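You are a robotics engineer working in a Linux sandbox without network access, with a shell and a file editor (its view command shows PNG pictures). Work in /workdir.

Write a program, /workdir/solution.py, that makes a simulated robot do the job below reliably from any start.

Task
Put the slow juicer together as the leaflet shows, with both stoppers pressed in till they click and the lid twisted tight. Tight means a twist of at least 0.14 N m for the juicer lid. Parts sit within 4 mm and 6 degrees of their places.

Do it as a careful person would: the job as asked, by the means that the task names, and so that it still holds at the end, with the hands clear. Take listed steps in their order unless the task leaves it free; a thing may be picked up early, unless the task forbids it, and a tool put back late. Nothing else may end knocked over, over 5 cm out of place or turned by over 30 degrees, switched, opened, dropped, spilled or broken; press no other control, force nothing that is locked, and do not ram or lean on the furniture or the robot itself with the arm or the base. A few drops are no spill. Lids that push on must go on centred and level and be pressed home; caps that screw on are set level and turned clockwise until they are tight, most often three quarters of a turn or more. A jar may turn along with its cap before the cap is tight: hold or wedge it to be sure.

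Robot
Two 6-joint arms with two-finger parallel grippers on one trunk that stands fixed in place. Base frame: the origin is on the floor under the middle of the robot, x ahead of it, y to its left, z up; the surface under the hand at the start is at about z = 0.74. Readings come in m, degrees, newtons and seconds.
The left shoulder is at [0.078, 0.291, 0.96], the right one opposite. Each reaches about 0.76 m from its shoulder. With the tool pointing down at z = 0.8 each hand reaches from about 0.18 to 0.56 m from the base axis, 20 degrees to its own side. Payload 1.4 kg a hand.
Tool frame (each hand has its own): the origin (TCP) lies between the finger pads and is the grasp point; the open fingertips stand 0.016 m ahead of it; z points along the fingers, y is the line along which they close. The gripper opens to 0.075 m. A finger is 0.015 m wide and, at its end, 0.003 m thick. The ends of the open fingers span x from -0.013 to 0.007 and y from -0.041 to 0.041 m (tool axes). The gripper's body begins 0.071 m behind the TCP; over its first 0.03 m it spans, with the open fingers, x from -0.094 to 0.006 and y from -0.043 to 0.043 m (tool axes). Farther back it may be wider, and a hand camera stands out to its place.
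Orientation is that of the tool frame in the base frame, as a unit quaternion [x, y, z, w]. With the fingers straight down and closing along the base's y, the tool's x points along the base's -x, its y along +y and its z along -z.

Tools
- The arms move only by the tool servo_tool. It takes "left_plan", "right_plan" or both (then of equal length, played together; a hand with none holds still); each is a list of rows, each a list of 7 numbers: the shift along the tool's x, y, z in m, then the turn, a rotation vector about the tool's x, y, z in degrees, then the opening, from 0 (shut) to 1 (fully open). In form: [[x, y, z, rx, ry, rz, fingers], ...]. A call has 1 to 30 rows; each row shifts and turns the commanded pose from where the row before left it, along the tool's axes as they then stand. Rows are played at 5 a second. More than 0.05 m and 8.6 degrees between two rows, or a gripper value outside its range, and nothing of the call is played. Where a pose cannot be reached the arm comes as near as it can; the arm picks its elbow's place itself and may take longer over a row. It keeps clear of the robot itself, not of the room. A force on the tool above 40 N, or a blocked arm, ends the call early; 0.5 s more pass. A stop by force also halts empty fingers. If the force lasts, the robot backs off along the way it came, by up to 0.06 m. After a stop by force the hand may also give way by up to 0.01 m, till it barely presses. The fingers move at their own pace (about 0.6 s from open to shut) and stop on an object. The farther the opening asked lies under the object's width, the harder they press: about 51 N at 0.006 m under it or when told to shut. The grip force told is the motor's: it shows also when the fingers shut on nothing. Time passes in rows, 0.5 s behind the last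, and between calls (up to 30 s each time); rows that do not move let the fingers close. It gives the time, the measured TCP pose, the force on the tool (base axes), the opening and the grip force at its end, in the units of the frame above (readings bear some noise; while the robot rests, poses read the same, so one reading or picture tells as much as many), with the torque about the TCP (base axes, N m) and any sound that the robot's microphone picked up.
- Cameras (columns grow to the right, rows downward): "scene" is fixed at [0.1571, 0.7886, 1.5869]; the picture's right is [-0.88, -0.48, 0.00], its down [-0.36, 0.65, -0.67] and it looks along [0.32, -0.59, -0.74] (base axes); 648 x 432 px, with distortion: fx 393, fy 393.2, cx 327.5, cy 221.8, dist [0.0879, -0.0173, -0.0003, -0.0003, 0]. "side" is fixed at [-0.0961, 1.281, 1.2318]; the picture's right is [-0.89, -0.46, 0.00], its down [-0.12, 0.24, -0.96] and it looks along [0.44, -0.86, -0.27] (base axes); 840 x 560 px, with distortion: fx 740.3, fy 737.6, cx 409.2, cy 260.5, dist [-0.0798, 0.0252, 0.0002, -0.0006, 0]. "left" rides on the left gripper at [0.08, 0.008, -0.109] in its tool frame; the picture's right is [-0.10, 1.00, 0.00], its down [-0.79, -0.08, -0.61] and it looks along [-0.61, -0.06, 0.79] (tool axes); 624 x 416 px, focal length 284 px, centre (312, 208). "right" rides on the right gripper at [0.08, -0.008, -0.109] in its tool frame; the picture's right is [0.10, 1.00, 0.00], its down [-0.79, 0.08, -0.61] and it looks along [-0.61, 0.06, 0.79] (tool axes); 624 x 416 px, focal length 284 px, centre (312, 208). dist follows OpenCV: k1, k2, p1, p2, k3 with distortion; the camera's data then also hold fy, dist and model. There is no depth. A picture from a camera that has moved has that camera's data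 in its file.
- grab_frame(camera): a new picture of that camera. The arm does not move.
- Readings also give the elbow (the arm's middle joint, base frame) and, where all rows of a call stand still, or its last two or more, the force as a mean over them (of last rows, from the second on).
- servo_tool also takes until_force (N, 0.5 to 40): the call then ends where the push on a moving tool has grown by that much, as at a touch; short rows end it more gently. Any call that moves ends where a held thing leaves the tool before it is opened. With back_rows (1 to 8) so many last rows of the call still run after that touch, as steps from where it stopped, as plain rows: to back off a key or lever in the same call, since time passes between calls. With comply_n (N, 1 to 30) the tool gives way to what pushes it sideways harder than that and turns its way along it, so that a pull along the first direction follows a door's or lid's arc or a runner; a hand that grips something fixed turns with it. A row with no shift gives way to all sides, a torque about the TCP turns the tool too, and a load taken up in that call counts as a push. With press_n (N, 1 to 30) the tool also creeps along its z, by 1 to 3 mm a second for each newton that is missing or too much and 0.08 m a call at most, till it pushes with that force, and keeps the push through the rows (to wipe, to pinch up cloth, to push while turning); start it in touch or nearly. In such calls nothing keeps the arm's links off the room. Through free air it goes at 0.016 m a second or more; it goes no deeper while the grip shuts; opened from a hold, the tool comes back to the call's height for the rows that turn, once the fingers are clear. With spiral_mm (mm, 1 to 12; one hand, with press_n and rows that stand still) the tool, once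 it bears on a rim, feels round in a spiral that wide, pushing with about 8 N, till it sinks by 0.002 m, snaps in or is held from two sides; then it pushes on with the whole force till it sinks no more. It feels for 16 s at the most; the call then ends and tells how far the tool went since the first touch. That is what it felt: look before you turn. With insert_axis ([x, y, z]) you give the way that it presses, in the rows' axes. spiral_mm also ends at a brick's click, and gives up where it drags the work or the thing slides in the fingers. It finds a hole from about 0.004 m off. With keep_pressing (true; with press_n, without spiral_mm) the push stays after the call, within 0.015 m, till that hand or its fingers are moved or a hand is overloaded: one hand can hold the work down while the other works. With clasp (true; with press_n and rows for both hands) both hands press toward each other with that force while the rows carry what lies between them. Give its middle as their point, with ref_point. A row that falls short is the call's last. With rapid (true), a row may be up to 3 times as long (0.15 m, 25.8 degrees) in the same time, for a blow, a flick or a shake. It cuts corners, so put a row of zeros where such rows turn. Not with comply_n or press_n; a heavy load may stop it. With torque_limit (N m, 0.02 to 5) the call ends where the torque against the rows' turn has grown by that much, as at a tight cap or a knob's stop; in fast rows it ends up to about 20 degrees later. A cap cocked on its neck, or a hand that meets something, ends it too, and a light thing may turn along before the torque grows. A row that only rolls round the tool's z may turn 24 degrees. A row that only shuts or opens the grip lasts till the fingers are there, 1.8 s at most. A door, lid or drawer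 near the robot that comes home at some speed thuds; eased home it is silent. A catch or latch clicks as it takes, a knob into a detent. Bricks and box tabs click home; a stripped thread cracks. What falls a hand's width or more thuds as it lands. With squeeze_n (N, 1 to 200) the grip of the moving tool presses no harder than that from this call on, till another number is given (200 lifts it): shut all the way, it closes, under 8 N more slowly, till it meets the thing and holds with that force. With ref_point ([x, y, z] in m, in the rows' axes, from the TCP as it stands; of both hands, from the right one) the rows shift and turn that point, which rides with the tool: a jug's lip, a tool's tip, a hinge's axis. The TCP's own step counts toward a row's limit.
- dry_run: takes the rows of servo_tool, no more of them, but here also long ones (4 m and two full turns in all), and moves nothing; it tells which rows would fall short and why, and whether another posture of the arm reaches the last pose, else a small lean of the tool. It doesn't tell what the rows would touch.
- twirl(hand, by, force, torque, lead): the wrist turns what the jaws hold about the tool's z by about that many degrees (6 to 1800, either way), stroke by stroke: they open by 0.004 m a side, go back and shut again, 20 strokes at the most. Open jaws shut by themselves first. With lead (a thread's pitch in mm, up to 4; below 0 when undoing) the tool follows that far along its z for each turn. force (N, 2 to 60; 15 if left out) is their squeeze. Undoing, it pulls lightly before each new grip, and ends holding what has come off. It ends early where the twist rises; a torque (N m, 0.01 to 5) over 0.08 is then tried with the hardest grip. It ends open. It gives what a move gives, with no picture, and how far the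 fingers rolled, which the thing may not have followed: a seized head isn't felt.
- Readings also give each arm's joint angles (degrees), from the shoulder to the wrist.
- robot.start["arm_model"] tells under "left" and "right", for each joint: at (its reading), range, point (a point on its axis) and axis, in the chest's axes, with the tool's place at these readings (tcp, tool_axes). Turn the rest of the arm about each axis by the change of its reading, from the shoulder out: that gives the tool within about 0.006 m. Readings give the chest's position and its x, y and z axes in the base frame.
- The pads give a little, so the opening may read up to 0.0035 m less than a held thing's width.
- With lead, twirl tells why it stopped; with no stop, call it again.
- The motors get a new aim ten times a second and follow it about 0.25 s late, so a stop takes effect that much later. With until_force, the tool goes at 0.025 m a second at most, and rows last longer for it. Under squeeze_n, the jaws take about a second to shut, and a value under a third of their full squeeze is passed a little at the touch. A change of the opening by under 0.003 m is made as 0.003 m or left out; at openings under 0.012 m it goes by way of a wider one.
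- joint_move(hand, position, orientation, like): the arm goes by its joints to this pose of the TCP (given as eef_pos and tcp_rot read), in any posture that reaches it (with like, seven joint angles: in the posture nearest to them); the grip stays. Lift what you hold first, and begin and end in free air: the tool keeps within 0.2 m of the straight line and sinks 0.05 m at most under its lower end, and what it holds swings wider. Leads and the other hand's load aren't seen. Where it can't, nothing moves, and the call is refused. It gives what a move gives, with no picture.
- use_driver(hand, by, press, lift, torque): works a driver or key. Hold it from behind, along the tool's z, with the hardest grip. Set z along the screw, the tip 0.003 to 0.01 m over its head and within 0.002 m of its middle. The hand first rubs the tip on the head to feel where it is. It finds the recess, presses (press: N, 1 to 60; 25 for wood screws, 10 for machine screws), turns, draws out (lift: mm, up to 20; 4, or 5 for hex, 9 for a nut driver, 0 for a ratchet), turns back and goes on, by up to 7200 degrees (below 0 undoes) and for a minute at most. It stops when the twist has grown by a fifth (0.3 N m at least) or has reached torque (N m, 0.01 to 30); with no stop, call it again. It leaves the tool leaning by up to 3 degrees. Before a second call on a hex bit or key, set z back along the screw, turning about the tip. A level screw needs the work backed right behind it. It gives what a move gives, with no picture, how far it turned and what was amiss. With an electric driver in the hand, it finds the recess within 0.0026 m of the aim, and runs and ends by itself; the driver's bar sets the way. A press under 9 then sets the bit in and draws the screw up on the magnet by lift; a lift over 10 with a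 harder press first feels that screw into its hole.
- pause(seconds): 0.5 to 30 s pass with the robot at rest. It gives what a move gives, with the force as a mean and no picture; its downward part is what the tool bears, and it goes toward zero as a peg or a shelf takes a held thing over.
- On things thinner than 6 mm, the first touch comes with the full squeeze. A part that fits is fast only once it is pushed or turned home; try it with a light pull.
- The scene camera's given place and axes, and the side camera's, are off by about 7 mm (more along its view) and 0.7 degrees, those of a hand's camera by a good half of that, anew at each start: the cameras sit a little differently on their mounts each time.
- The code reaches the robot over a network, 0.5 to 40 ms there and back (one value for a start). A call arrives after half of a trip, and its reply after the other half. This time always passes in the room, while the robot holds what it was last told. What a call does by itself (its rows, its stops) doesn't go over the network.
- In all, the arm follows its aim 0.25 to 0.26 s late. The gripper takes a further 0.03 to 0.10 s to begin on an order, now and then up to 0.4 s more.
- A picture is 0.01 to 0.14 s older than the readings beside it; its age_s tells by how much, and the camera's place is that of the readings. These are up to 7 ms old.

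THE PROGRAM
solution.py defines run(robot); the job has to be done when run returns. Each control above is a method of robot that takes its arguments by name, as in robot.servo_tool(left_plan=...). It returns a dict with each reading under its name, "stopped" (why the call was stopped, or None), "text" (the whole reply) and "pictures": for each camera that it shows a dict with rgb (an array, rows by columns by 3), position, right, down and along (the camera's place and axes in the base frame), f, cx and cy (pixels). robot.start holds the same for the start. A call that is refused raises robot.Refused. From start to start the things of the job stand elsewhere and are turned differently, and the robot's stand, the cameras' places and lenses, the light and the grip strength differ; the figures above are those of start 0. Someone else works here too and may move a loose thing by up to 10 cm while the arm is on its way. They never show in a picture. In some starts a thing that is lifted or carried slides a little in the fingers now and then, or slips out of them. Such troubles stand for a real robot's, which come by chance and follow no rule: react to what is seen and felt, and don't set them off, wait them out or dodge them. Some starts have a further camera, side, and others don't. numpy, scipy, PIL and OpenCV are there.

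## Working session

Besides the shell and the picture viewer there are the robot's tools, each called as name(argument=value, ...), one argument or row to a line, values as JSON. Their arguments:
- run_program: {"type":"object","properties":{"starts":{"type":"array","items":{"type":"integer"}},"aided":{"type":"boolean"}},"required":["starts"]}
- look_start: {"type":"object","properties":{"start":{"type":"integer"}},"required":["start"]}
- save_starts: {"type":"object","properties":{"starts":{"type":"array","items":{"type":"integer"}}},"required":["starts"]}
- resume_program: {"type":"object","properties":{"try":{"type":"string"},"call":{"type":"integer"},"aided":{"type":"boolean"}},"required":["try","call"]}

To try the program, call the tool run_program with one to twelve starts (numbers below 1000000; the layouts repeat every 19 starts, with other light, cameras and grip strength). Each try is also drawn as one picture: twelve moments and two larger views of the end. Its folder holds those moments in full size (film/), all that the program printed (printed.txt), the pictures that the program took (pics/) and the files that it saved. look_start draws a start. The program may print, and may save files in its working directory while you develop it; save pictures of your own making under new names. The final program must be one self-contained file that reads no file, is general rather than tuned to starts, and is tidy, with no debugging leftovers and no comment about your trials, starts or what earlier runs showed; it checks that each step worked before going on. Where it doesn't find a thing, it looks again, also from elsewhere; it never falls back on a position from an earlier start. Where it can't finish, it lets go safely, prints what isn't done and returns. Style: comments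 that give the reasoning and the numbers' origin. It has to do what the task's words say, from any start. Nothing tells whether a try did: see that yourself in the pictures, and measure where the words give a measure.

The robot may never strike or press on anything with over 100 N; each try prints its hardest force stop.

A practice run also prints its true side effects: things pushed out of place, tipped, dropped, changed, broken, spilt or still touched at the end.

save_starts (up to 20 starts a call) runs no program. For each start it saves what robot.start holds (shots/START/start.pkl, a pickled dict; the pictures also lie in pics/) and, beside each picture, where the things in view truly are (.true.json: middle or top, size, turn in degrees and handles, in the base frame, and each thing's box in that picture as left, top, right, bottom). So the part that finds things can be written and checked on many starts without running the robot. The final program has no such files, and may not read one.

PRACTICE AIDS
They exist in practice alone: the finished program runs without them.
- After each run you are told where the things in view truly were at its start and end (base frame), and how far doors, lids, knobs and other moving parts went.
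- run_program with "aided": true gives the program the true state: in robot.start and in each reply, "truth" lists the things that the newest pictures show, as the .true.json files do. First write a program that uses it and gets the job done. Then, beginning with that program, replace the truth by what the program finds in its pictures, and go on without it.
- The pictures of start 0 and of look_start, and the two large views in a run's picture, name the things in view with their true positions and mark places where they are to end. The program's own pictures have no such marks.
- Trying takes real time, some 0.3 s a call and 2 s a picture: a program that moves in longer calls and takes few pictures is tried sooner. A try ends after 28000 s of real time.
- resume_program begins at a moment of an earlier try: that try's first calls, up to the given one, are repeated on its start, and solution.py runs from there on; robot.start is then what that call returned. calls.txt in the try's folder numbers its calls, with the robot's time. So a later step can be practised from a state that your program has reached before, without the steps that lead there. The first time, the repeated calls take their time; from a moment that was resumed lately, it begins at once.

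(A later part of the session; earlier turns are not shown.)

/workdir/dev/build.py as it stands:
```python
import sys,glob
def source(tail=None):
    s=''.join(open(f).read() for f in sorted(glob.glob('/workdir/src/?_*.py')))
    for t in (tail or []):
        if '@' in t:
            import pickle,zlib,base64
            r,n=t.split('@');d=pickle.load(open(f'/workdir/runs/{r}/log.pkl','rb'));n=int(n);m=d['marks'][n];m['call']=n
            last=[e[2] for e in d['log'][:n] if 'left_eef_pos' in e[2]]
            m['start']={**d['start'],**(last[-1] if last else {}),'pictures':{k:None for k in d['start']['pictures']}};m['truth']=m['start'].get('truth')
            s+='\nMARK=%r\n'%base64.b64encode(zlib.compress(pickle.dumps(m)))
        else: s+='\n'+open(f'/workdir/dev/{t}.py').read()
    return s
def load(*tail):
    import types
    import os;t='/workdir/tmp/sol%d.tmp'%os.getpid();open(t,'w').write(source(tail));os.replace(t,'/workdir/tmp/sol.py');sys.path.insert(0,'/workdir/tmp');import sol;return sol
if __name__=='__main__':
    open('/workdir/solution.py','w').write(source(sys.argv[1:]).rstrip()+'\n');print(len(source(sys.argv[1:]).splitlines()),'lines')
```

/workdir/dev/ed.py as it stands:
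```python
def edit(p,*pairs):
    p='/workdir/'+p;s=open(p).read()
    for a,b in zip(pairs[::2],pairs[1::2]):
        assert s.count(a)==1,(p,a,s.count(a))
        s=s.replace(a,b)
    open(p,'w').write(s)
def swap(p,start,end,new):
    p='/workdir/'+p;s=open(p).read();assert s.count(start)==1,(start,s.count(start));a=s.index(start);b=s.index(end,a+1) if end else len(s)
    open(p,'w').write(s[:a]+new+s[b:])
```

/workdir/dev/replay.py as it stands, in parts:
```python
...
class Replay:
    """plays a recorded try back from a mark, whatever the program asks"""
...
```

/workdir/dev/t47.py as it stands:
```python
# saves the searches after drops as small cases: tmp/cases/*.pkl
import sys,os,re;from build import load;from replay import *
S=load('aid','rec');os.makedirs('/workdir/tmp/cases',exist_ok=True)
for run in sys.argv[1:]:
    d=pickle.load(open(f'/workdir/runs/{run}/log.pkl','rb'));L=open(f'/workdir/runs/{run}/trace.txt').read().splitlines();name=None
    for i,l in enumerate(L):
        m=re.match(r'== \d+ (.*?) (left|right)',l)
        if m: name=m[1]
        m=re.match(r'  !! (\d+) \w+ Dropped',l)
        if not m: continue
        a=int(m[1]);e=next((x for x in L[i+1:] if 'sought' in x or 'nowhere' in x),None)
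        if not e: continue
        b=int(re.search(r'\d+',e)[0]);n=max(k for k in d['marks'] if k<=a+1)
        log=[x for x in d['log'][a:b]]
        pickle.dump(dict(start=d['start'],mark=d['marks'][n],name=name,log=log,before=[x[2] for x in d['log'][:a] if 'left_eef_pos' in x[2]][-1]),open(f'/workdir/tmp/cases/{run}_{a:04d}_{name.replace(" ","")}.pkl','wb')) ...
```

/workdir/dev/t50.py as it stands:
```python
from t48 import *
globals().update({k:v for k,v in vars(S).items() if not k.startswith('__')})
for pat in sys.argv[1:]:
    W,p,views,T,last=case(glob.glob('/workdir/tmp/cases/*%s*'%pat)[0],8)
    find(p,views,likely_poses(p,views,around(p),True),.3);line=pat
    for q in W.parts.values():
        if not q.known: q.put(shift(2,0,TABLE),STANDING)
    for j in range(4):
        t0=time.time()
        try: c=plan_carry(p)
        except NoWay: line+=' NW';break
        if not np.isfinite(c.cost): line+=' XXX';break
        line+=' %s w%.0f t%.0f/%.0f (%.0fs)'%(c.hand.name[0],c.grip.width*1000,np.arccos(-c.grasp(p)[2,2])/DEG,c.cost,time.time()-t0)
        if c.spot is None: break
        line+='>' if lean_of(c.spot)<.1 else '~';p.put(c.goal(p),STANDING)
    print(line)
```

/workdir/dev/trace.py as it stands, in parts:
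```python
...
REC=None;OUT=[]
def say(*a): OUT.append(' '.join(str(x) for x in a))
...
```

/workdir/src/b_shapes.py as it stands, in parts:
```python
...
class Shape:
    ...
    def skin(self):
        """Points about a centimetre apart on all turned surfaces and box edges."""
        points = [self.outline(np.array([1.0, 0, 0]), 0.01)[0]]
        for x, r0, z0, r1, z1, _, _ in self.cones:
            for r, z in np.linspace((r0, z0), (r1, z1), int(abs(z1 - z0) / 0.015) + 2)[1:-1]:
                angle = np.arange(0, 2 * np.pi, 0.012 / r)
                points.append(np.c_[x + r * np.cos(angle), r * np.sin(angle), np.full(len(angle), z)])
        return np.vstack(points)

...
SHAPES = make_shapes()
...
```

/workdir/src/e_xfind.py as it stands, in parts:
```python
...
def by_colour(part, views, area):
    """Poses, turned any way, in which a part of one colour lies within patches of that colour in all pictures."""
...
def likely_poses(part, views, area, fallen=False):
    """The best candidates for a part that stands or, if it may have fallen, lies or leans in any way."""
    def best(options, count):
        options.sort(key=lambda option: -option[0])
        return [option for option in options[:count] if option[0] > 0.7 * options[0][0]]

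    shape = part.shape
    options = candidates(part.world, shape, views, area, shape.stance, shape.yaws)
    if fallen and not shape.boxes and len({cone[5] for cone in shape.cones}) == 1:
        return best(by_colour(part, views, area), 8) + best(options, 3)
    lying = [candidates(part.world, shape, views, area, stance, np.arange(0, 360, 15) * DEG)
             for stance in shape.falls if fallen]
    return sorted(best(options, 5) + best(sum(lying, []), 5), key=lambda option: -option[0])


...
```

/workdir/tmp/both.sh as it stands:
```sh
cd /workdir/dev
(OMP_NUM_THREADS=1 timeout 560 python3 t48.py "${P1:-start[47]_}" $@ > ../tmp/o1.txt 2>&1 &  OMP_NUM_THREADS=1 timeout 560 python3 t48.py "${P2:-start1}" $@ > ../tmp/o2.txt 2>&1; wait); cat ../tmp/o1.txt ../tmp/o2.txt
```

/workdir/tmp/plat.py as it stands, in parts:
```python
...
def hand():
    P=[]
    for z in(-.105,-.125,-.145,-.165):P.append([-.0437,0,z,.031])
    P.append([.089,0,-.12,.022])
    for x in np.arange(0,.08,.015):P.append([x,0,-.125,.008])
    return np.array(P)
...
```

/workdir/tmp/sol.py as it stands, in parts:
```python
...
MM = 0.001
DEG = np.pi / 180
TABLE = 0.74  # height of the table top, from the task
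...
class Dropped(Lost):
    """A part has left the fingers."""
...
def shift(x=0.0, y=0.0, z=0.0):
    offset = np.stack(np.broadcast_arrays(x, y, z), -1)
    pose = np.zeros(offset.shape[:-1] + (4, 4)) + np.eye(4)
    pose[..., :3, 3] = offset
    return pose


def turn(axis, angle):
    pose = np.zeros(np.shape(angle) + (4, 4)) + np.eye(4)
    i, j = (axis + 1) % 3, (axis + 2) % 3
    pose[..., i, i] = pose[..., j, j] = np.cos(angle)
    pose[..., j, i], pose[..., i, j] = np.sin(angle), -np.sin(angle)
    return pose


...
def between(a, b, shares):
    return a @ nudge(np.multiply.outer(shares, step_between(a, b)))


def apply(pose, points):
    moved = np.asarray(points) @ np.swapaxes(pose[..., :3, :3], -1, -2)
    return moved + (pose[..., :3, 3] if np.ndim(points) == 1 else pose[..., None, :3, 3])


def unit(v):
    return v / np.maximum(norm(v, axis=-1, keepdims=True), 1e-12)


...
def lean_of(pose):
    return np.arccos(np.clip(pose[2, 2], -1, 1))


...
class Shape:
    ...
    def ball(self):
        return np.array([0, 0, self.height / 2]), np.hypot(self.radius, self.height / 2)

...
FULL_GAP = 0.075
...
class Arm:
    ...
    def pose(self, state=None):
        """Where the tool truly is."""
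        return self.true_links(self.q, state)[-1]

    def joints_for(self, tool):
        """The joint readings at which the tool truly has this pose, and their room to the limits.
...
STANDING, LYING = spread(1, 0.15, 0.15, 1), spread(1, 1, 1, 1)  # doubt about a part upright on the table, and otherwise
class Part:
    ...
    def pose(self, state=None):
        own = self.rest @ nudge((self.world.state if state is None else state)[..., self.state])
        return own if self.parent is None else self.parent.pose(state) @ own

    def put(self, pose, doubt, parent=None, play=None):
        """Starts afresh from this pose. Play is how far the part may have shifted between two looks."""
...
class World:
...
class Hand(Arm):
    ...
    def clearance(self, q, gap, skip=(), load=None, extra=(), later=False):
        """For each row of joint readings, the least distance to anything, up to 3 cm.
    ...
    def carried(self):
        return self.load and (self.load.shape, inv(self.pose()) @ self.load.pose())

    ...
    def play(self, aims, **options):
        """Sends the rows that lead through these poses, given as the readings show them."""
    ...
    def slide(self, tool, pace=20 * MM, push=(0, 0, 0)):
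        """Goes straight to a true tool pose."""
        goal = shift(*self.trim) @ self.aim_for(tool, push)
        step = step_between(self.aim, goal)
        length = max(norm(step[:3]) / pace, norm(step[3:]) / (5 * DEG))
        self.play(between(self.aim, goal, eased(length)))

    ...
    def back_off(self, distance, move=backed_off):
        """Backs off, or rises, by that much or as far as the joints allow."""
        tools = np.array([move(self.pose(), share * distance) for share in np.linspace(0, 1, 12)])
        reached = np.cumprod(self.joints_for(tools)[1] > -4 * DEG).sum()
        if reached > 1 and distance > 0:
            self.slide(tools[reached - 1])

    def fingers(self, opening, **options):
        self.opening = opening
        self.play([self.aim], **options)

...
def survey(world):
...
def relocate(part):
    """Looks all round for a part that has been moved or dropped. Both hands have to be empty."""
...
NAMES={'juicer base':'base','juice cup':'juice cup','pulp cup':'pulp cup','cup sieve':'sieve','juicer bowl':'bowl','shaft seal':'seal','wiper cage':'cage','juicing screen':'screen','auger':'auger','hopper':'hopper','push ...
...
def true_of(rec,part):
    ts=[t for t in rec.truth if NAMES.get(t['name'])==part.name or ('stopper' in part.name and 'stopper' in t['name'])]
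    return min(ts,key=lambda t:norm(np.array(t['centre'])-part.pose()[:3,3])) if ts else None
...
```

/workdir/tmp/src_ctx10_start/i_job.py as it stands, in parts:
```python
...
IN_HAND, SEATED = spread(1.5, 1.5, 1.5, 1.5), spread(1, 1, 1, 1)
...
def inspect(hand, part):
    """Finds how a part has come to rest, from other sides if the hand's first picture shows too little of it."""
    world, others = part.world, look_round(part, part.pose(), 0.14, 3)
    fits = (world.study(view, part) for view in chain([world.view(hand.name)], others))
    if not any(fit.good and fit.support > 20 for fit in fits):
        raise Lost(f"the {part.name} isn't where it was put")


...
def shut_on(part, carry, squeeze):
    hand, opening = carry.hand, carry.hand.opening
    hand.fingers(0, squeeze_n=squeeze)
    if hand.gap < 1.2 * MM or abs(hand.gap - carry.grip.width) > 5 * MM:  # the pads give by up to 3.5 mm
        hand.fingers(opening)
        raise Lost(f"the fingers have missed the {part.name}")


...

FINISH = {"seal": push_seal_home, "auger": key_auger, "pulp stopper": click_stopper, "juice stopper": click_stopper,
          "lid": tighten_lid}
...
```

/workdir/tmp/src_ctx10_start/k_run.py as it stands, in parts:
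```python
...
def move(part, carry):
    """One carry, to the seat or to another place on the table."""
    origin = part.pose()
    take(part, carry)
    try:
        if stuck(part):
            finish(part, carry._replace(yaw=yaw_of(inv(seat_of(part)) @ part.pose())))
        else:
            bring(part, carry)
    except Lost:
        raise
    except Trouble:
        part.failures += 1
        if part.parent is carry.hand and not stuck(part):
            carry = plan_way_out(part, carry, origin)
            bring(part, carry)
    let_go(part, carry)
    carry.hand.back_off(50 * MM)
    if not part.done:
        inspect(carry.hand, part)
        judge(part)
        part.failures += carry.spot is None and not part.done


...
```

```bash
cd /workdir/dev && python3 - <<'E'
from ed import *
edit('src/b_shapes.py','''        for x, r0, z0, r1, z1, _, _ in self.cones:
            for r, z in np.linspace((r0, z0), (r1, z1), int(abs(z1 - z0) / 0.015) + 2)[1:-1]:
                angle = np.arange(0, 2 * np.pi, 0.012 / r)
''','''        for x, r0, z0, r1, z1, _, sharp in self.cones:
            for r, z in np.linspace((r0, z0), (r1, z1), int(abs(z1 - z0) / 0.015) + 2)[1:-1 if sharp else None]:
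                angle = np.arange(0, 2 * np.pi, 0.012 / max(r, MM))
''')
E
OMP_NUM_THREADS=1 python3 -c "
from build import load
S=load()
for n,s in S.SHAPES.items():
    if s.cones and n!='base': print(n,len(s.skin),round(s.skin.mean(0)[2]*1000),sorted({round(S.lean_of(f)/S.DEG) for f in s.falls}))"; OMP_NUM_THREADS=1 timeout 560 python3 t50.py 0471_aug;  P1=auger P2=pulpcup bash ../tmp/both.sh 8 -v
```

```text
bowl 461 25 [90, 180]
cage 364 32 [90, 180]
pulp cup 219 44 [88, 180]
juice cup 219 44 [88, 180]
sieve 115 15 [53, 90, 180]
seal 32 4 [90, 180]
screen 295 41 [78, 180]
auger 121 40 [80, 103, 120, 180]
stopper 41 11 [53, 90, 123, 180]
lid 360 34 [114, 180]
hopper 224 25 [63, 180]
pusher 137 49 [84, 90, 106, 180]
0471_aug r w55 t33/17 (22s)~ l w18 t43/4 (1s)
    0.60 [-18   7  14] lean 57/116 -> [-13   7   5] lean 63/116 Q0.25 0.42/10 0.00/0 0.22/22 0.00/0 0.31/13 0.05/24 0.45/30 0.42/15
    0.57 [2 1 0] lean 114/116 -> [-2 -1 -1] lean 117/116 Q0.55 0.54/15 0.74/12 0.00/0 0.69/9 0.75/15 0.64/29 0.63/21 0.70/22
    0.46 [-21   6  17] lean 0/116 -> [-21   6  17] lean 0/116 Q0.11 0.22/29 0.04/23 0.21/22 0.20/28 0.04/14 0.09/28 0.20/36 0.01/48
034_start4_0471_auger True [-2  0 -2] lean 117/116 Q0.55 3 opts 2+1 s
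    0.80 [-1  1 -6] lean 85/77 -> [-2  1  0] lean 77/77 Q0.57 0.53/51 0.61/35 0.61/59 0.60/35 0.74/30 0.60/38 0.57/60 0.72/76
    0.79 [ 4 -2 -4] lean 100/77 -> [ 0  0 -1] lean 108/77 Q0.45 0.44/58 0.60/35 0.52/58 0.45/41 0.68/31 0.48/39 0.31/68 0.58/71
    0.54 [-15  20   9] lean 0/77 -> [-15  20   9] lean 0/77 Q0.12 0.09/43 0.01/43 0.11/79 0.14/61 0.28/25 0.14/52 0.11/75 0.18/98
    0.49 [-30   5   9] lean 0/77 -> [-30   5   9] lean 0/77 Q0.11 0.12/42 0.12/37 0.13/85 0.16/61 0.09/26 0.07/52 0.12/83 0.11/102
    0.47 [ 5 30  9] lean 0/77 -> [-31   6   9] lean 0/77 Q0.00 0.04/47 0.02/41 0.02/85 0.09/55 0.06/26 0.00/41 0.13/82 0.10/103
034_start4_0052_pulpcup True [-2  1  0] lean 77/77 Q0.57 5 opts 1+3 s
```

```bash
cd /workdir/dev && python3 - <<'E'
from ed import *
edit('src/e_xfind.py','''        return best(by_colour(part, views, area), 4)'''.replace('4','8')+''' + best(options, 3)
''','''        turned = [option for option in by_colour(part, views, area) if part.name != "seal" or option[1][Z, Z] > 0]
        return best(turned, 8) + best(options, 3)  # the seal is the same either way up
''')
edit('src/i_job.py','''abs(hand.gap - carry.grip.width) > 5 * MM:''','''not -4 * MM < hand.gap - carry.grip.width < 5 * MM:''')
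edit('src/k_run.py','''    if not part.done:
        inspect(carry.hand, part)
''','''    if part.failures > 1 and carry.spot is not None:  # it may not stand the way it seems to
        relocate(part)
    elif not part.done:
        inspect(carry.hand, part)
''')
E
cat > exp14.py <<'E'
# experiment: let parts fall over once, also next to the base, to practise picking them up again
_bring=bring;FELL=set()
def bring(part,carry):
    h=carry.hand;rng=np.random.default_rng(int(abs(REC.start['left_eef_pos'][0])*1e5)+sum(map(ord,part.name)))
    p={'pulp cup':.9,'juice cup':.9,'auger':1,'pulp stopper':.7,'juice stopper':.7,'pusher':.6,'hopper':.5,'sieve':.5}.get(part.name,0)
    if part.name in FELL or rng.uniform()>p: return _bring(part,carry)
    FELL.add(part.name);h.back_off(.04,raised);mid=apply(part.pose(),part.shape.ball()[0]);way=unit((part.world.base.pose()[:3,3]-mid)*[1,1,0])
    for k,a in enumerate(rng.uniform(0,2*np.pi,150)):
        T=shift(*way*rng.uniform(0,.07))@shift(*mid)@turn(Z,a)@turn(X,(85-k/4)*DEG)@turn(Z,-a)@shift(*-mid)@h.pose()
        q,room=h.joints_for(between(h.pose(),T,np.linspace(0,1,10)))
        if room.min()>0 and h.clearance(q,h.gap+.02,load=h.carried()).min()>.008:
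            h.slide(T);before=part.pose();h.fingers(min(h.gap+.025,FULL_GAP));h.play([h.aim]*4);t=true_of(REC,part)
            say('  !!',REC.n,'exp','x','FELL',part.name,t and t['tilt']);part.put(shift(*before[:3,3]),IN_HAND,h)
            raise Dropped('')
    return _bring(part,carry)
_persist=persist
def persist(part,plan):
    try: _persist(part,plan)
    except Trouble as e:
        say('  !!',REC.n,'exp','x','GAVE UP',part.name)
        if part.name not in('sieve','pulp cup','pulp stopper','juice stopper','pusher','auger','cage','screen'): raise
        if not part.known: part.put(shift(2,0,TABLE),STANDING)
E
cd .. && python3 dev/build.py aid rec trace exp14; grep -h "held" runs/03[1-4]*/trace.txt | grep -o "gap[0-9.]*" | cut -c4- | awk '{printf "%d\n",$1+0.5}' | sort -n | uniq -c | tr '\n' ';'; df -h /workdir | tail -1
```

```text
2326 lines
     14 2;    115 3;    201 4;     37 5;      4 6;     84 17;      6 18;     26 19;      4 21;     97 22;    171 23;      5 24;     48 25;      9 26;      3 27;     19 41;     45 42;      3 53;    108 55;    119 56;     56 57;/dev/vda        252G  4.0G   78G   5% /
```

run_program(
  starts=[4,17,18,2],
  aided=true,
)

```text
start 4: the program ran to its end; ended at 55 s after 38 calls; force stops 0; side effects: none; picture: runs/035_start4/film.png
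truly, at the start (base frame, m): juicer base middle [0.497, 0.002, 0.818], turned -98.0 degrees; juice cup middle [0.268, -0.164, 0.783], turned -89.0 degrees; pulp cup middle [0.318, 0.107, 0.783], turned 165.0 degrees; cup sieve middle [0.341, -0.293, 0.752], turned -97.0 degrees; juicer bowl middle [0.554, 0.313, 0.769], turned -12.0 degrees; shaft seal middle [0.315, -0.086, 0.744], turned 168.0 degrees; wiper cage middle [0.353, 0.253, 0.773], turned -81.0 degrees; juicing screen middle [0.342, 0.417, 0.779], turned 113.0 degrees; auger middle [0.495, -0.375, 0.784], turned -95.0 degrees; hopper middle [0.27, -0.387, 0.762], turned -87.0 degrees; pusher middle [0.289, -0.016, 0.788], turned 177.0 degrees; spout stopper middle [0.371, -0.071, 0.75], turned 48.0 degrees; spout stopper middle [0.367, -0.119, 0.75], turned -19.0 degrees; juicer lid middle [0.512, -0.252, 0.792], turned 100.0 degrees
truly, at the end (base frame, m): juicer base middle [0.497, 0.002, 0.818], turned -98.0 degrees; juice cup middle [0.268, -0.164, 0.783], turned -89.0 degrees; pulp cup middle [0.318, 0.107, 0.783], turned 165.0 degrees; cup sieve middle [0.341, -0.293, 0.752], turned -97.0 degrees; juicer bowl middle [0.554, 0.313, 0.769], turned -12.0 degrees; shaft seal middle [0.315, -0.086, 0.744], turned 168.0 degrees; wiper cage middle [0.353, 0.253, 0.773], turned -81.0 degrees; juicing screen middle [0.342, 0.417, 0.779], turned 113.0 degrees; auger middle [0.495, -0.375, 0.784], turned -95.0 degrees; hopper middle [0.27, -0.387, 0.762], turned -87.0 degrees; pusher middle [0.289, -0.016, 0.788], turned 177.0 degrees; spout stopper middle [0.371, -0.071, 0.75], turned 48.0 degrees; spout stopper middle [0.367, -0.119, 0.75], turned -19.0 degrees; juicer lid middle [0.512, -0.252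, 0.792], turned 100.0 degrees
kely_poses
    for stance in shape.falls if fallen]
                  ^^^^^^^^^^^
    val = self.func(instance)
  File "solution.py", line 185, in falls
    hull, middle, poses = footprint(np.r_[profile, profile * [-1, 1]])[:, 0], self.skin.mean(0), []
                          ~~~~~~~~~~~~~~~~~~~~~~~~~~~~~~~~~~~~~~~~~~~~^^^^^^
TypeError: 'NoneType' object is not subscriptable

<CRASH le "solution.py", line>
OFF pulp cup[  19.5 -191.9  -12. ] t0 y0; juice cup[  97.7 -203.7  -12. ] t0 y0; sieve[ 215.2 -113.4  -84. ] t0 y0 | calls 38 real 95 cpu 31

start 17: the program ran to its end; ended at 53 s after 38 calls; force stops 0; side effects: none; picture: runs/035_start17/film.png
truly, at the start (base frame, m): juicer base middle [0.472, -0.052, 0.818], turned -91.0 degrees; juice cup middle [0.389, -0.398, 0.783], turned -179.0 degrees; pulp cup middle [0.266, 0.02, 0.783], turned 123.0 degrees; cup sieve middle [0.322, -0.083, 0.752], turned 80.0 degrees; juicer bowl middle [0.663, 0.227, 0.769], turned 120.0 degrees; shaft seal middle [0.61, -0.133, 0.744], turned -36.0 degrees; wiper cage middle [0.379, 0.223, 0.773], turned -8.0 degrees; juicing screen middle [0.445, 0.359, 0.779], turned 29.0 degrees; auger middle [0.344, -0.168, 0.784], turned -10.0 degrees; hopper middle [0.625, -0.541, 0.762], turned -69.0 degrees; pusher middle [0.476, -0.496, 0.788], turned -47.0 degrees; spout stopper middle [0.323, -0.439, 0.75], turned -101.0 degrees; spout stopper middle [0.372, -0.315, 0.75], turned 73.0 degrees; juicer lid middle [0.566, -0.343, 0.792], turned -73.0 degrees
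truly, at the end (base frame, m): juicer base middle [0.472, -0.052, 0.818], turned -91.0 degrees; juice cup middle [0.389, -0.398, 0.783], turned -179.0 degrees; pulp cup middle [0.266, 0.02, 0.783], turned 123.0 degrees; cup sieve middle [0.322, -0.083, 0.752], turned 80.0 degrees; juicer bowl middle [0.663, 0.227, 0.769], turned 120.0 degrees; shaft seal middle [0.61, -0.133, 0.744], turned -36.0 degrees; wiper cage middle [0.379, 0.223, 0.773], turned -8.0 degrees; juicing screen middle [0.445, 0.359, 0.779], turned 29.0 degrees; auger middle [0.344, -0.168, 0.784], turned -10.0 degrees; hopper middle [0.625, -0.541, 0.762], turned -69.0 degrees; pusher middle [0.476, -0.496, 0.788], turned -47.0 degrees; spout stopper middle [0.323, -0.439, 0.75], turned -101.0 degrees; spout stopper middle [0.372, -0.315, 0.75], turned 73.0 degrees; juicer lid middle [0.566, -0.343, 0.792], turned -73.0 degrees
kely_poses
    for stance in shape.falls if fallen]
                  ^^^^^^^^^^^
    val = self.func(instance)
  File "solution.py", line 185, in falls
    hull, middle, poses = footprint(np.r_[profile, profile * [-1, 1]])[:, 0], self.skin.mean(0), []
                          ~~~~~~~~~~~~~~~~~~~~~~~~~~~~~~~~~~~~~~~~~~~~^^^^^^
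TypeError: 'NoneType' object is not subscriptable

<CRASH le "solution.py", line>
OFF pulp cup[  30.2 -207.2  -12. ] t0 y0; juice cup[248.8 -76.9 -12. ] t0 y0; sieve[ -65.  -149.4  -84. ] t0 y0 | calls 38 real 94 cpu 30

start 18: the program ran to its end; ended at 54 s after 38 calls; force stops 0; side effects: none; picture: runs/035_start18/film.png
truly, at the start (base frame, m): juicer base middle [0.512, 0.089, 0.818], turned -84.0 degrees; juice cup middle [0.249, -0.386, 0.783], turned 127.0 degrees; pulp cup middle [0.267, 0.166, 0.783], turned -101.0 degrees; cup sieve middle [0.234, -0.077, 0.752], turned 87.0 degrees; juicer bowl middle [0.494, 0.364, 0.769], turned 58.0 degrees; shaft seal middle [0.324, -0.345, 0.744], turned 54.0 degrees; wiper cage middle [0.306, 0.292, 0.773], turned 135.0 degrees; juicing screen middle [0.321, 0.055, 0.779], turned 177.0 degrees; auger middle [0.354, -0.057, 0.784], turned -173.0 degrees; hopper middle [0.475, -0.418, 0.762], turned 153.0 degrees; pusher middle [0.35, -0.167, 0.788], turned 102.0 degrees; spout stopper middle [0.41, -0.122, 0.75], turned 14.0 degrees; spout stopper middle [0.221, -0.213, 0.75], turned -45.0 degrees; juicer lid middle [0.474, -0.244, 0.792], turned -89.0 degrees
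truly, at the end (base frame, m): juicer base middle [0.512, 0.089, 0.818], turned -84.0 degrees; juice cup middle [0.249, -0.386, 0.783], turned 127.0 degrees; pulp cup middle [0.267, 0.166, 0.783], turned -101.0 degrees; cup sieve middle [0.234, -0.077, 0.752], turned 87.0 degrees; juicer bowl middle [0.494, 0.364, 0.769], turned 58.0 degrees; shaft seal middle [0.324, -0.345, 0.744], turned 54.0 degrees; wiper cage middle [0.306, 0.292, 0.773], turned 135.0 degrees; juicing screen middle [0.321, 0.055, 0.779], turned 177.0 degrees; auger middle [0.354, -0.057, 0.784], turned -173.0 degrees; hopper middle [0.475, -0.418, 0.762], turned 153.0 degrees; pusher middle [0.35, -0.167, 0.788], turned 102.0 degrees; spout stopper middle [0.41, -0.122, 0.75], turned 14.0 degrees; spout stopper middle [0.221, -0.213, 0.75], turned -45.0 degrees; juicer lid middle [0.474, -0.244, 0.792], turned -89.0 degrees
kely_poses
    for stance in shape.falls if fallen]
                  ^^^^^^^^^^^
    val = self.func(instance)
  File "solution.py", line 185, in falls
    hull, middle, poses = footprint(np.r_[profile, profile * [-1, 1]])[:, 0], self.skin.mean(0), []
                          ~~~~~~~~~~~~~~~~~~~~~~~~~~~~~~~~~~~~~~~~~~~~^^^^^^
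TypeError: 'NoneType' object is not subscriptable

<CRASH le "solution.py", line>
OFF pulp cup[  -3.6 -235.6  -12. ] t0 y0; juice cup[ 346.3 -311.2  -12. ] t0 y0; sieve[  37.4 -293.8  -84. ] t0 y0 | calls 38 real 95 cpu 30

start 2: the program ran to its end; ended at 54 s after 38 calls; force stops 0; side effects: none; picture: runs/035_start2/film.png
truly, at the start (base frame, m): juicer base middle [0.427, -0.013, 0.818], turned 178.0 degrees; juice cup middle [0.338, -0.319, 0.783], turned -7.0 degrees; pulp cup middle [0.233, 0.068, 0.783], turned -161.0 degrees; cup sieve middle [0.394, -0.155, 0.752], turned 126.0 degrees; juicer bowl middle [0.57, 0.186, 0.769], turned 164.0 degrees; shaft seal middle [0.232, -0.115, 0.744], turned 64.0 degrees; wiper cage middle [0.371, 0.178, 0.773], turned -109.0 degrees; juicing screen middle [0.257, 0.319, 0.779], turned 79.0 degrees; auger middle [0.222, -0.224, 0.784], turned -154.0 degrees; hopper middle [0.415, -0.494, 0.762], turned 29.0 degrees; pusher middle [0.529, -0.512, 0.788], turned 108.0 degrees; spout stopper middle [0.289, -0.456, 0.75], turned 8.0 degrees; spout stopper middle [0.24, -0.374, 0.75], turned 159.0 degrees; juicer lid middle [0.456, -0.285, 0.792], turned -169.0 degrees; juicer leaflet middle [0.71, -0.307, 0.873], turned -91.0 degrees
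truly, at the end (base frame, m): juicer base middle [0.427, -0.013, 0.818], turned 178.0 degrees; juice cup middle [0.338, -0.319, 0.783], turned -7.0 degrees; pulp cup middle [0.233, 0.068, 0.783], turned -161.0 degrees; cup sieve middle [0.394, -0.155, 0.752], turned 126.0 degrees; juicer bowl middle [0.57, 0.186, 0.769], turned 164.0 degrees; shaft seal middle [0.232, -0.115, 0.744], turned 64.0 degrees; wiper cage middle [0.371, 0.178, 0.773], turned -109.0 degrees; juicing screen middle [0.257, 0.319, 0.779], turned 79.0 degrees; auger middle [0.222, -0.224, 0.784], turned -154.0 degrees; hopper middle [0.415, -0.494, 0.762], turned 29.0 degrees; pusher middle [0.529, -0.512, 0.788], turned 108.0 degrees; spout stopper middle [0.289, -0.456, 0.75], turned 8.0 degrees; spout stopper middle [0.24, -0.374, 0.75], turned 159.0 degrees; juicer lid middle [0.456, -0.285, 0.792], turned -169.0 degrees
kely_poses
    for stance in shape.falls if fallen]
                  ^^^^^^^^^^^
    val = self.func(instance)
  File "solution.py", line 185, in falls
    hull, middle, poses = footprint(np.r_[profile, profile * [-1, 1]])[:, 0], self.skin.mean(0), []
                          ~~~~~~~~~~~~~~~~~~~~~~~~~~~~~~~~~~~~~~~~~~~~^^^^^^
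TypeError: 'NoneType' object is not subscriptable

<CRASH le "solution.py", line>
OFF pulp cup[295.3 -74.2 -12. ] t0 y0; juice cup[-20.3 308.9 -12. ] t0 y0; sieve[-70.6 143.1 -84. ] t0 y0 | calls 38 real 95 cpu 30
```

```bash
cd /workdir/dev && python3 - <<'E'
from ed import *
edit('src/e_xfind.py','for stance in shape.falls if fallen]','for stance in (shape.falls if fallen else ())]')
E
cat > t51.py <<'E'
# the survey of recorded runs, replayed: errors against the truth
import sys,time,glob;from build import load;from replay import *
S=load('aid','rec')
for run in sys.argv[1:]:
    d=pickle.load(open(f'/workdir/runs/{run}/log.pkl','rb'));d['log']=d['log'][:70];R=Replay(d,0);R.Refused=KeyError;W=S.World(R);t0=time.time()
    try: S.survey(W)
    except (AssertionError,IndexError,S.Trouble) as e: print('..',repr(e))
    T={}
    for r in [d['start']]+[e[2] for e in d['log'][:38]]:
        for t in r.get('truth') or []: T[t['name'],tuple(t['centre'])]=t
    e={n:min(np.linalg.norm(S.apply(p.pose(),p.shape.ball()[0])-t['centre']) for t in T.values() if S.NAMES.get(t['name'],t['name'][-7:]) in(n,n[-7:])) for n,p in W.parts.items() if n!='leaflet'}
    print(run,R.n,'worst',max(e,key=e.get),'%.0f mm'%(1000*max(e.values())),'low',[(n,round(float(p.quality),2)) for n,p in W.parts.items() if getattr(p,'quality',1)<.47],'%.0f s'%(time.time()-t0),flush=True)
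E
(OMP_NUM_THREADS=1 timeout 560 python3 t51.py 035_start4 035_start17 > ../tmp/o1.txt 2>&1 & OMP_NUM_THREADS=1 timeout 560 python3 t51.py 035_start18 035_start2 > ../tmp/o2.txt 2>&1; wait); cat ../tmp/o1.txt ../tmp/o2.txt; cd ..; python3 dev/build.py aid rec trace exp14
```

```text
035_start4 38 worst bowl 5 mm low [] 32 s
035_start17 38 worst bowl 6 mm low [] 30 s
035_start18 38 worst base 7 mm low [] 31 s
035_start2 38 worst screen 8 mm low [('juice cup', 0.45)] 31 s
2326 lines
```

run_program(
  starts=[4,17,18,2],
  aided=true,
)

```text
start 4: the program ran to its end; ended at 1368 s after 918 calls; force stops 0; side effects: jc auger on the floor; picture: runs/036_start4/film.png
truly, at the start (base frame, m): juicer base middle [0.497, 0.002, 0.818], turned -98.0 degrees; juice cup middle [0.268, -0.164, 0.783], turned -89.0 degrees; pulp cup middle [0.318, 0.107, 0.783], turned 165.0 degrees; cup sieve middle [0.341, -0.293, 0.752], turned -97.0 degrees; juicer bowl middle [0.554, 0.313, 0.769], turned -12.0 degrees; shaft seal middle [0.315, -0.086, 0.744], turned 168.0 degrees; wiper cage middle [0.353, 0.253, 0.773], turned -81.0 degrees; juicing screen middle [0.342, 0.417, 0.779], turned 113.0 degrees; auger middle [0.495, -0.375, 0.784], turned -95.0 degrees; hopper middle [0.27, -0.387, 0.762], turned -87.0 degrees; pusher middle [0.289, -0.016, 0.788], turned 177.0 degrees; spout stopper middle [0.371, -0.071, 0.75], turned 48.0 degrees; spout stopper middle [0.367, -0.119, 0.75], turned -19.0 degrees; juicer lid middle [0.512, -0.252, 0.792], turned 100.0 degrees
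truly, at the end (base frame, m): juicer base middle [0.497, 0.002, 0.818], turned -98.0 degrees; juice cup middle [0.485, -0.095, 0.795], turned -42.0 degrees; pulp cup middle [0.511, 0.098, 0.795], turned -52.0 degrees; cup sieve middle [0.484, -0.095, 0.836], turned -163.0 degrees; juicer bowl middle [0.498, 0.002, 0.894], turned -97.0 degrees; wiper cage middle [0.497, 0.001, 0.902], turned -97.0 degrees; juicing screen middle [0.496, 0.001, 0.908], turned 49.0 degrees; auger middle [-0.257, -0.6, 0.029], turned 168.0 degrees; hopper middle [0.498, 0.002, 1.027], turned 16.0 degrees; pusher middle [0.498, 0.002, 1.019], turned 156.0 degrees; spout stopper middle [0.488, -0.077, 0.896], turned -171.0 degrees; spout stopper middle [0.508, 0.081, 0.896], turned 157.0 degrees; juicer lid middle [0.498, 0.002, 0.967], turned -60.0 degrees
[53 FELL pulp cup 88] <sought 69 pulp cup> pulcup? pulcup [144 FELL juice cup 0] <sought 160 juice cup> juicup [203 FELL sieve 0] <sought 219 sieve at[> sie bow sea cag scr [399 FELL auger 136] [468 the auger is nowhere to be seen] [468 GAVE UP auger] (lid+) [488 FELL pulp stopper 57] <sought 506 pulp stopper> [571 the pulp stopper doesn't go down] pulsto? [601 the pulp stopper isn't where it was] (pul-) <sought 622 pulp stopper> pulsto? pulsto [701 FELL juice stopper 0] <sought 717 juice stopper> juisto lid hop [863 FELL pusher 84] <sought 879 pusher at[388.> pus
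OFF auger[ 701.1 -662.9 -892. ] t78 y0 | calls 918 real 1631 cpu 278

start 17: the program ran to its end; ended at 963 s after 634 calls; force stops 0; side effects: jc auger on the floor; picture: runs/036_start17/film.png
truly, at the start (base frame, m): juicer base middle [0.472, -0.052, 0.818], turned -91.0 degrees; juice cup middle [0.389, -0.398, 0.783], turned -179.0 degrees; pulp cup middle [0.266, 0.02, 0.783], turned 123.0 degrees; cup sieve middle [0.322, -0.083, 0.752], turned 80.0 degrees; juicer bowl middle [0.663, 0.227, 0.769], turned 120.0 degrees; shaft seal middle [0.61, -0.133, 0.744], turned -36.0 degrees; wiper cage middle [0.379, 0.223, 0.773], turned -8.0 degrees; juicing screen middle [0.445, 0.359, 0.779], turned 29.0 degrees; auger middle [0.344, -0.168, 0.784], turned -10.0 degrees; hopper middle [0.625, -0.541, 0.762], turned -69.0 degrees; pusher middle [0.476, -0.496, 0.788], turned -47.0 degrees; spout stopper middle [0.323, -0.439, 0.75], turned -101.0 degrees; spout stopper middle [0.372, -0.315, 0.75], turned 73.0 degrees; juicer lid middle [0.566, -0.343, 0.792], turned -73.0 degrees
truly, at the end (base frame, m): juicer base middle [0.471, -0.054, 0.818], turned -91.0 degrees; juice cup middle [0.47, -0.151, 0.795], turned -100.0 degrees; pulp cup middle [0.473, 0.044, 0.795], turned 149.0 degrees; cup sieve middle [0.47, -0.151, 0.836], turned 150.0 degrees; juicer bowl middle [0.472, -0.053, 0.894], turned -90.0 degrees; wiper cage middle [0.472, -0.053, 0.902], turned -91.0 degrees; juicing screen middle [0.472, -0.054, 0.908], turned -20.0 degrees; hopper middle [0.625, -0.541, 0.762], turned -69.0 degrees; pusher middle [0.476, -0.496, 0.788], turned -47.0 degrees; spout stopper middle [0.286, -0.045, 0.752], turned -143.0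 degrees; spout stopper middle [0.372, -0.315, 0.75], turned 73.0 degrees; juicer lid middle [0.566, -0.343, 0.792], turned -73.0 degrees
Giving up, as the lid doesn't get into its place. Not done: auger, pulp stopper, juice stopper, lid, hopper, pusher
[53 FELL pulp cup 0] <sought 69 pulp cup> pulcup juicup (aug+) [135 the auger has been moved] sie bow? bow sea cag scr [355 FELL auger 78] [427 the auger is nowhere to be seen] [427 GAVE UP auger] (aug-) [446 FELL pulp stopper 0] <sought 462 pulp stopper> (aug-) (aug-) pulsto? (aug-) [565 the auger is nowhere to be seen] [567 there is no room] [569 there is no room] [571 there is no room] [573 there is no room] [575 there is no room] [577 there is no room] [579 there is no room] [581 there is no room] [583 there is no room] [585 the pulp stopper doesn't get into its place] [585 GAVE UP pulp stopper] [585 no hand can take the juice stopper to its place] [587 no hand can take the juice stopper to its place] [589 no hand can take the juice stopper to its place] [591 no hand can take the juice stopper to its place] [593 no hand can take the juice stopper to its place] [595 no hand can take the juice stopper to its place] [597 no hand can take the juice stopper to its place] [599 no hand can take the juice stopper to its place] [601 no hand can take the juice stopper to its place] [603 no hand can take the juice stopper to its place] [605 no hand can take the juice stopper to its place] [607 no hand can take the juice stopper to its place] [609 the juice stopper doesn't get into its place] [609 GAVE UP juice stopper] [609 no hand can take the lid to its place] [611 no hand can take the lid to its place] [613 no hand can take the lid to its place] [615 no hand can take the lid to its place] [617 no hand can take the lid to its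 place] [619 no hand can take the lid to its place] [621 no hand can take the lid to its place] [623 no hand can take the lid to its place] [625 no hand can take the lid to its place] [627 no hand can take the lid to its place] [629 no hand can take the lid to its place] [631 no hand can take the lid to its place] [633 the lid doesn't get into its place] [633 GAVE UP lid]
OFF auger[ 607.5  -82.4 -892. ] t78 y0; lid[ 287.3  100.  -175.3] t0 y0; hopper[ 484.2  162.5 -265. ] t0 y0 | calls 634 real 1095 cpu 298

start 18: the program ran to its end; ended at 1998 s after 1106 calls; force stops 1, the hardest at 40 N; side effects: jc pusher on the floor; picture: runs/036_start18/film.png
truly, at the start (base frame, m): juicer base middle [0.512, 0.089, 0.818], turned -84.0 degrees; juice cup middle [0.249, -0.386, 0.783], turned 127.0 degrees; pulp cup middle [0.267, 0.166, 0.783], turned -101.0 degrees; cup sieve middle [0.234, -0.077, 0.752], turned 87.0 degrees; juicer bowl middle [0.494, 0.364, 0.769], turned 58.0 degrees; shaft seal middle [0.324, -0.345, 0.744], turned 54.0 degrees; wiper cage middle [0.306, 0.292, 0.773], turned 135.0 degrees; juicing screen middle [0.321, 0.055, 0.779], turned 177.0 degrees; auger middle [0.354, -0.057, 0.784], turned -173.0 degrees; hopper middle [0.475, -0.418, 0.762], turned 153.0 degrees; pusher middle [0.35, -0.167, 0.788], turned 102.0 degrees; spout stopper middle [0.41, -0.122, 0.75], turned 14.0 degrees; spout stopper middle [0.221, -0.213, 0.75], turned -45.0 degrees; juicer lid middle [0.474, -0.244, 0.792], turned -89.0 degrees
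truly, at the end (base frame, m): juicer base middle [0.512, 0.089, 0.818], turned -84.0 degrees; juice cup middle [0.523, -0.008, 0.795], turned -101.0 degrees; pulp cup middle [0.297, 0.127, 0.767], turned -96.0 degrees; cup sieve middle [0.522, -0.008, 0.836], turned 37.0 degrees; juicer bowl middle [0.512, 0.09, 0.894], turned -85.0 degrees; wiper cage middle [0.512, 0.09, 0.902], turned 95.0 degrees; juicing screen middle [0.513, 0.09, 0.908], turned -149.0 degrees; auger middle [0.512, 0.089, 0.921], turned -146.0 degrees; hopper middle [0.513, 0.09, 1.027], turned -141.0 degrees; spout stopper middle [0.504, 0.17, 0.896], turned -2.0 degrees; spout stopper middle [0.52, 0.01, 0.896], turned 110.0 degrees; juicer lid middle [0.512, 0.09, 0.967], turned 115.0 degrees
[53 FELL pulp cup 88] <sought 69 pulp cup> [69 there is no room] [71 there is no room] [73 there is no room] [75 there is no room] [77 there is no room] [79 there is no room] [81 there is no room] [83 there is no room] [85 there is no room] [87 there is no room] [89 there is no room] [91 the pulp cup doesn't get into its place] [91 GAVE UP pulp cup] (pul-) [111 FELL juice cup 88] <sought 127 juice cup> (bow+) x x x x x x x x [220 stopped in row 4 (right hand): the force on the tool passed ] (sie-) juicup? [242 the right hand finds no free way] (sie-) <sought 263 sieve at[218.> [272 the juice cup isn't where it was] (jui-) <sought 291 juice cup> <sought 335 juice cup> juicup? x x x x x juicup? juicup sie bow sea? sea cag [613 a part has slipped out of the fingers] <sought 629 screen at[267.> scr [677 FELL auger 78] <sought 739 auger at[426.> aug pulsto juisto lid hop [949 FELL pusher 118] <sought 1021 pusher at[> [1033 the fingers have missed the pusher] (pus-) [1105 the pusher is nowhere to be seen] [1105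 GAVE UP pusher]
OFF pulp cup[  38.3 -209.9  -28. ] t88 y0; pusher[ 478.   118.7 -997. ] t84 y0 | calls 1106 real 2513 cpu 817

start 2: the program ran to its end; ended at 1797 s after 990 calls; force stops 0; side effects: none; picture: runs/036_start2/film.png
truly, at the start (base frame, m): juicer base middle [0.427, -0.013, 0.818], turned 178.0 degrees; juice cup middle [0.338, -0.319, 0.783], turned -7.0 degrees; pulp cup middle [0.233, 0.068, 0.783], turned -161.0 degrees; cup sieve middle [0.394, -0.155, 0.752], turned 126.0 degrees; juicer bowl middle [0.57, 0.186, 0.769], turned 164.0 degrees; shaft seal middle [0.232, -0.115, 0.744], turned 64.0 degrees; wiper cage middle [0.371, 0.178, 0.773], turned -109.0 degrees; juicing screen middle [0.257, 0.319, 0.779], turned 79.0 degrees; auger middle [0.222, -0.224, 0.784], turned -154.0 degrees; hopper middle [0.415, -0.494, 0.762], turned 29.0 degrees; pusher middle [0.529, -0.512, 0.788], turned 108.0 degrees; spout stopper middle [0.289, -0.456, 0.75], turned 8.0 degrees; spout stopper middle [0.24, -0.374, 0.75], turned 159.0 degrees; juicer lid middle [0.456, -0.285, 0.792], turned -169.0 degrees; juicer leaflet middle [0.71, -0.307, 0.873], turned -91.0 degrees
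truly, at the end (base frame, m): juicer base middle [0.428, -0.016, 0.818], turned 176.0 degrees; juice cup middle [0.331, -0.008, 0.795], turned -4.0 degrees; cup sieve middle [0.33, -0.007, 0.836], turned 33.0 degrees; juicer bowl middle [0.429, -0.016, 0.894], turned 175.0 degrees; wiper cage middle [0.429, -0.015, 0.902], turned 179.0 degrees; juicing screen middle [0.428, -0.015, 0.908], turned -14.0 degrees; auger middle [0.428, -0.015, 0.921], turned 171.0 degrees; hopper middle [0.429, -0.015, 1.027], turned 96.0 degrees; pusher middle [0.429, -0.015, 1.019], turned 166.0 degrees; spout stopper middle [0.349, -0.009, 0.896], turned -179.0 degrees; spout stopper middle [0.509, -0.023, 0.896], turned 18.0 degrees; juicer lid middle [0.429, -0.016, 0.967], turned -17.0 degrees
[53 FELL pulp cup 88] <sought 71 pulp cup> [71 there is no room] [73 there is no room] [75 there is no room] [77 there is no room] [79 there is no room] [81 there is no room] [83 there is no room] [85 there is no room] [87 there is no room] [89 there is no room] [91 there is no room] [93 the pulp cup doesn't get into its place] [93 GAVE UP pulp cup] [108 FELL juice cup 0] <sought 124 juice cup> (sie-) juicup [172 FELL sieve 0] <sought 188 sieve at[> (pul-) <sought 260 pulp cup> [260 the pulp cup had to be looked for] sie bow (cag+) [335 the seal isn't where it was] (sea+) sea cag scr [464 FELL auger 116] <sought 526 auger at[> (pul-) (pul-) aug (pul-) <sought 599 pulp cup> [599 the pulp cup had to be looked for] [617 FELL pulp stopper 180] <sought 633 pulp stopper> pulsto? x pulsto [719 FELL juice stopper 90] <sought 735 juice stopper> juisto? juisto x x lid [907 FELL hopper 63] <sought 923 hopper at[> hop pus
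OFF pulp cup[368.8  -8.2 -28. ] t88 y0; seal[ 1.3 -3.9  0. ] t0 y0 | calls 990 real 2292 cpu 574
```

```bash
cd /workdir/dev && OMP_NUM_THREADS=1 timeout 500 python3 t47.py 036_start4 036_start17 036_start18 036_start2 | tr '\n' ';'; cd ..; rm -f runs/034_start1[14]/log.pkl runs/035*/log.pkl; echo; grep -h "sought" runs/036_*/trace.txt | cut -c1-100; grep -A32 "FELL juice cup" runs/036_start18/trace.txt | cut -c1-125
```

```text
036_start4 53 69 pulp cup;036_start4 144 160 juice cup;036_start4 203 219 sieve;036_start4 399 468 auger;036_start4 488 506 pulp stopper;036_start4 701 717 juice stopper;036_start4 863 879 pusher;036_start17 53 69 pulp cup;036_start17 355 427 auger;036_start17 446 462 pulp stopper;036_start18 53 69 pulp cup;036_start18 111 127 juice cup;036_start18 613 629 screen;036_start18 677 739 auger;036_start18 949 1021 pusher;036_start2 53 71 pulp cup;036_start2 108 124 juice cup;036_start2 172 188 sieve;036_start2 464 526 auger;036_start2 617 633 pulp stopper;036_start2 719 735 juice stopper;036_start2 907 923 hopper;
  sought 69 pulp cup  at[271. -23.  -0.] err[-1  0 -1] foot0 tilt0 lean0
  sought 462 pulp stopper  at[ 491. -410.   13.] err[-2 -2 -2] foot-5 tilt90 lean98
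  sought 69 pulp cup  at[259. 139.  25.] err[ 0  1 -1] foot-14 tilt88 lean88
  sought 127 juice cup  at[ 249. -409.   24.] err[-5  0 -2] foot-14 tilt88 lean87
  sought 263 sieve  at[218. -93.   0.] err[-2  1  0] foot0 tilt0 lean0
  sought 291 juice cup  at[236. -71.  25.] err[-2  2 -1] foot-12 tilt88 lean87
  sought 335 juice cup  at[298.  19.  25.] err[-1  1 -1] foot-14 tilt88 lean88
  sought 629 screen  at[267.  35.  -0.] err[ 0  2 -1] foot0 tilt0 lean0
  sought 739 auger  at[426.  12.  20.] err[-1  0 -1] foot-16 tilt78 lean79
  sought 1021 pusher  at[ 613. -257.   77.] lean141
  sought 71 pulp cup  at[155.  56.  26.] err[-2 -2  0] foot-14 tilt88 lean88
  sought 124 juice cup  at[ 347. -233.    0.] err[ 0 -2 -1] foot0 tilt0 lean0
  sought 188 sieve  at[ 378. -104.    0.] err[ 0 -1 -1] foot0 tilt0 lean0
  sought 260 pulp cup  at[150.  53.  25.] err[-2 -3 -2] foot-14 tilt88 lean89
  sought 526 auger  at[ 232. -179.   47.] err[ 0 -2 -1] foot-29 tilt116 lean116
  sought 599 pulp cup  at[150.  54.  24.] err[-1 -5 -2] foot-14 tilt88 lean87
  sought 633 pulp stopper  at[ 275. -360.   20.] err[ 2 -6 -1] foot0 tilt180 lean162
  sought 735 juice stopper  at[ 321. -419.   12.] err[ 2 -5 -1] foot-4 tilt90 lean90
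  sought 923 hopper  at[ 403. -472.   22.] err[ 2 -5 -2] foot-25 tilt63 lean63
  sought 69 pulp cup  at[333.  14.  25.] err[ 0  0 -1] foot-11 tilt88 lean88
  sought 160 juice cup  at[ 267. -124.    0.] err[-1  0 -1] foot0 tilt0 lean0
  sought 219 sieve  at[ 354. -191.    0.] err[-1  0  0] foot0 tilt0 lean0
  sought 506 pulp stopper  at[391. -76.  -0.] err[-2 -1 -2] foot-8 tilt56 lean0
  sought 622 pulp stopper  at[ 331. -143.    6.] err[ 0  0 -1] foot-8 tilt56 lean59
  sought 717 juice stopper  at[375.  12.  -0.] err[-1  0 -1] foot0 tilt0 lean0
  sought 879 pusher  at[388.  30.  16.] err[ 0 -1 -2] foot-12 tilt84 lean84
  !! 111 exp x FELL juice cup 88
  !! 111 move Dropped 
  sought 127 juice cup  at[ 249. -409.   24.] err[-5  0 -2] foot-14 tilt88 lean87
  relocated 127 juice cup  at[ 249. -409.   24.] err[-5  0 -2] foot-14 tilt88
== 127 juice cup right tilt55 cost1.9 
    look 129 q0.60 n65 j7 L1  at[ 249. -409.   24.] err[-5  0 -2] foot-14 tilt88 gap75.1
  spotted 135 bowl True 0  at[499. 368.   0.] err[ 2  0 -1] foot0 tilt0
    look 137 q0.61 n74 j6 L1  at[ 248. -409.   24.] err[-5  0 -1] foot-14 tilt88 gap75.1
    look 140 q0.62 n86 j5 L1  at[ 248. -409.   25.] err[-5  0 -1] foot-14 tilt88 gap75.1
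    held 144 q0.62 n75 j1 L1  at[ 249. -411.   63.] err[-5 -2  0] foot22 tilt88 gap56.0
    held 147 q0.66 n76 j9 L1  off[-5.4 -2.9 17. ] lean3 err[-3 -4  1] foot27 tilt1 gap56.0
    held 152 q0.66 n77 j1 L1  off[ 0.3 -0.3 10.6] lean0 err[-3 -4  1] foot19 tilt4 gap56.0
    held 157 q0.51 n75 j6 L1  off[6.8 3.9 5.9] lean2 err[ 0 -1  3] foot10 tilt7 gap56.0
  descend 157 False aside [0. 0.] F [-2. -2.  2.]
    held 160 q0.52 n76 j1 L1  off[-0.8 -0.2  8.1] lean0 err[ 0 -1  3] foot10 tilt10 gap56.0
    held 165 q0.49 n76 j1 L1  off[7.1 5.2 6.3] lean2 err[-1 -1  2] foot10 tilt9 gap56.0
  descend 165 False aside [0. 0.] F [ 1. -1.  2.]
    held 168 q0.50 n76 j1 L1  off[ 1.4 -1.   9.6] lean0 err[ 0 -2  3] foot11 tilt11 gap56.0
    held 173 q0.48 n77 j2 L1  off[9.1 4.3 6.6] lean2 err[ 1 -1  3] foot9 tilt10 gap56.0
  descend 173 False aside [1.8 0. ] F [-1.  0.  4.]
    held 176 q0.47 n77 j4 L1  off[-2.2 -0.2  8.5] lean0 err[0 0 3] foot9 tilt13 gap56.0
    held 181 q0.44 n77 j15 L1  off[6.1 4.8 7. ] lean2 err[1 0 2] foot8 tilt13 gap56.0
  descend 181 False aside [-1.5  1.1] F [-1. -1.  2.]
    held 184 q0.45 n77 j8 L1  off[-0.6 -1.3 10.4] lean0 err[1 0 2] foot10 tilt15 gap56.0
    held 188 q0.40 n78 j12 L1  off[5.8 0.6 7.7] lean1 err[2 1 3] foot8 tilt16 gap56.0
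  descend 188 False aside [ 0.6 -1.7] F [ 0. -0.  1.]
    held 191 q0.42 n78 j14 L1  off[ 1.5  1.5 10.4] lean0 err[1 0 2] foot10 tilt17 gap56.0
    held 196 q0.38 n78 j6 L1  off[5.5 3.  9. ] lean3 err[0 0 3] foot7 tilt17 gap56.0
  descend 196 False aside [0.6 1.7] F [-3. -5.  8.]
    held 199 q0.43 n78 j5 L1  off[-0.5 -0.9 10.5] lean1 err[-1 -1  4] foot7 tilt20 gap56.0
    held 205 q0.38 n80 j12 L1  off[3.1 2.1 9.8] lean2 err[1 0 4] foot6 tilt21 gap56.0
  descend 205 False aside [-1.5 -1.1] F [-2. -2.  2.]
    held 208 q0.35 n80 j11 L1  off[ 0.9  0.9 10.2] lean1 err[ 1 -1  3] foot6 tilt23 gap56.0
```

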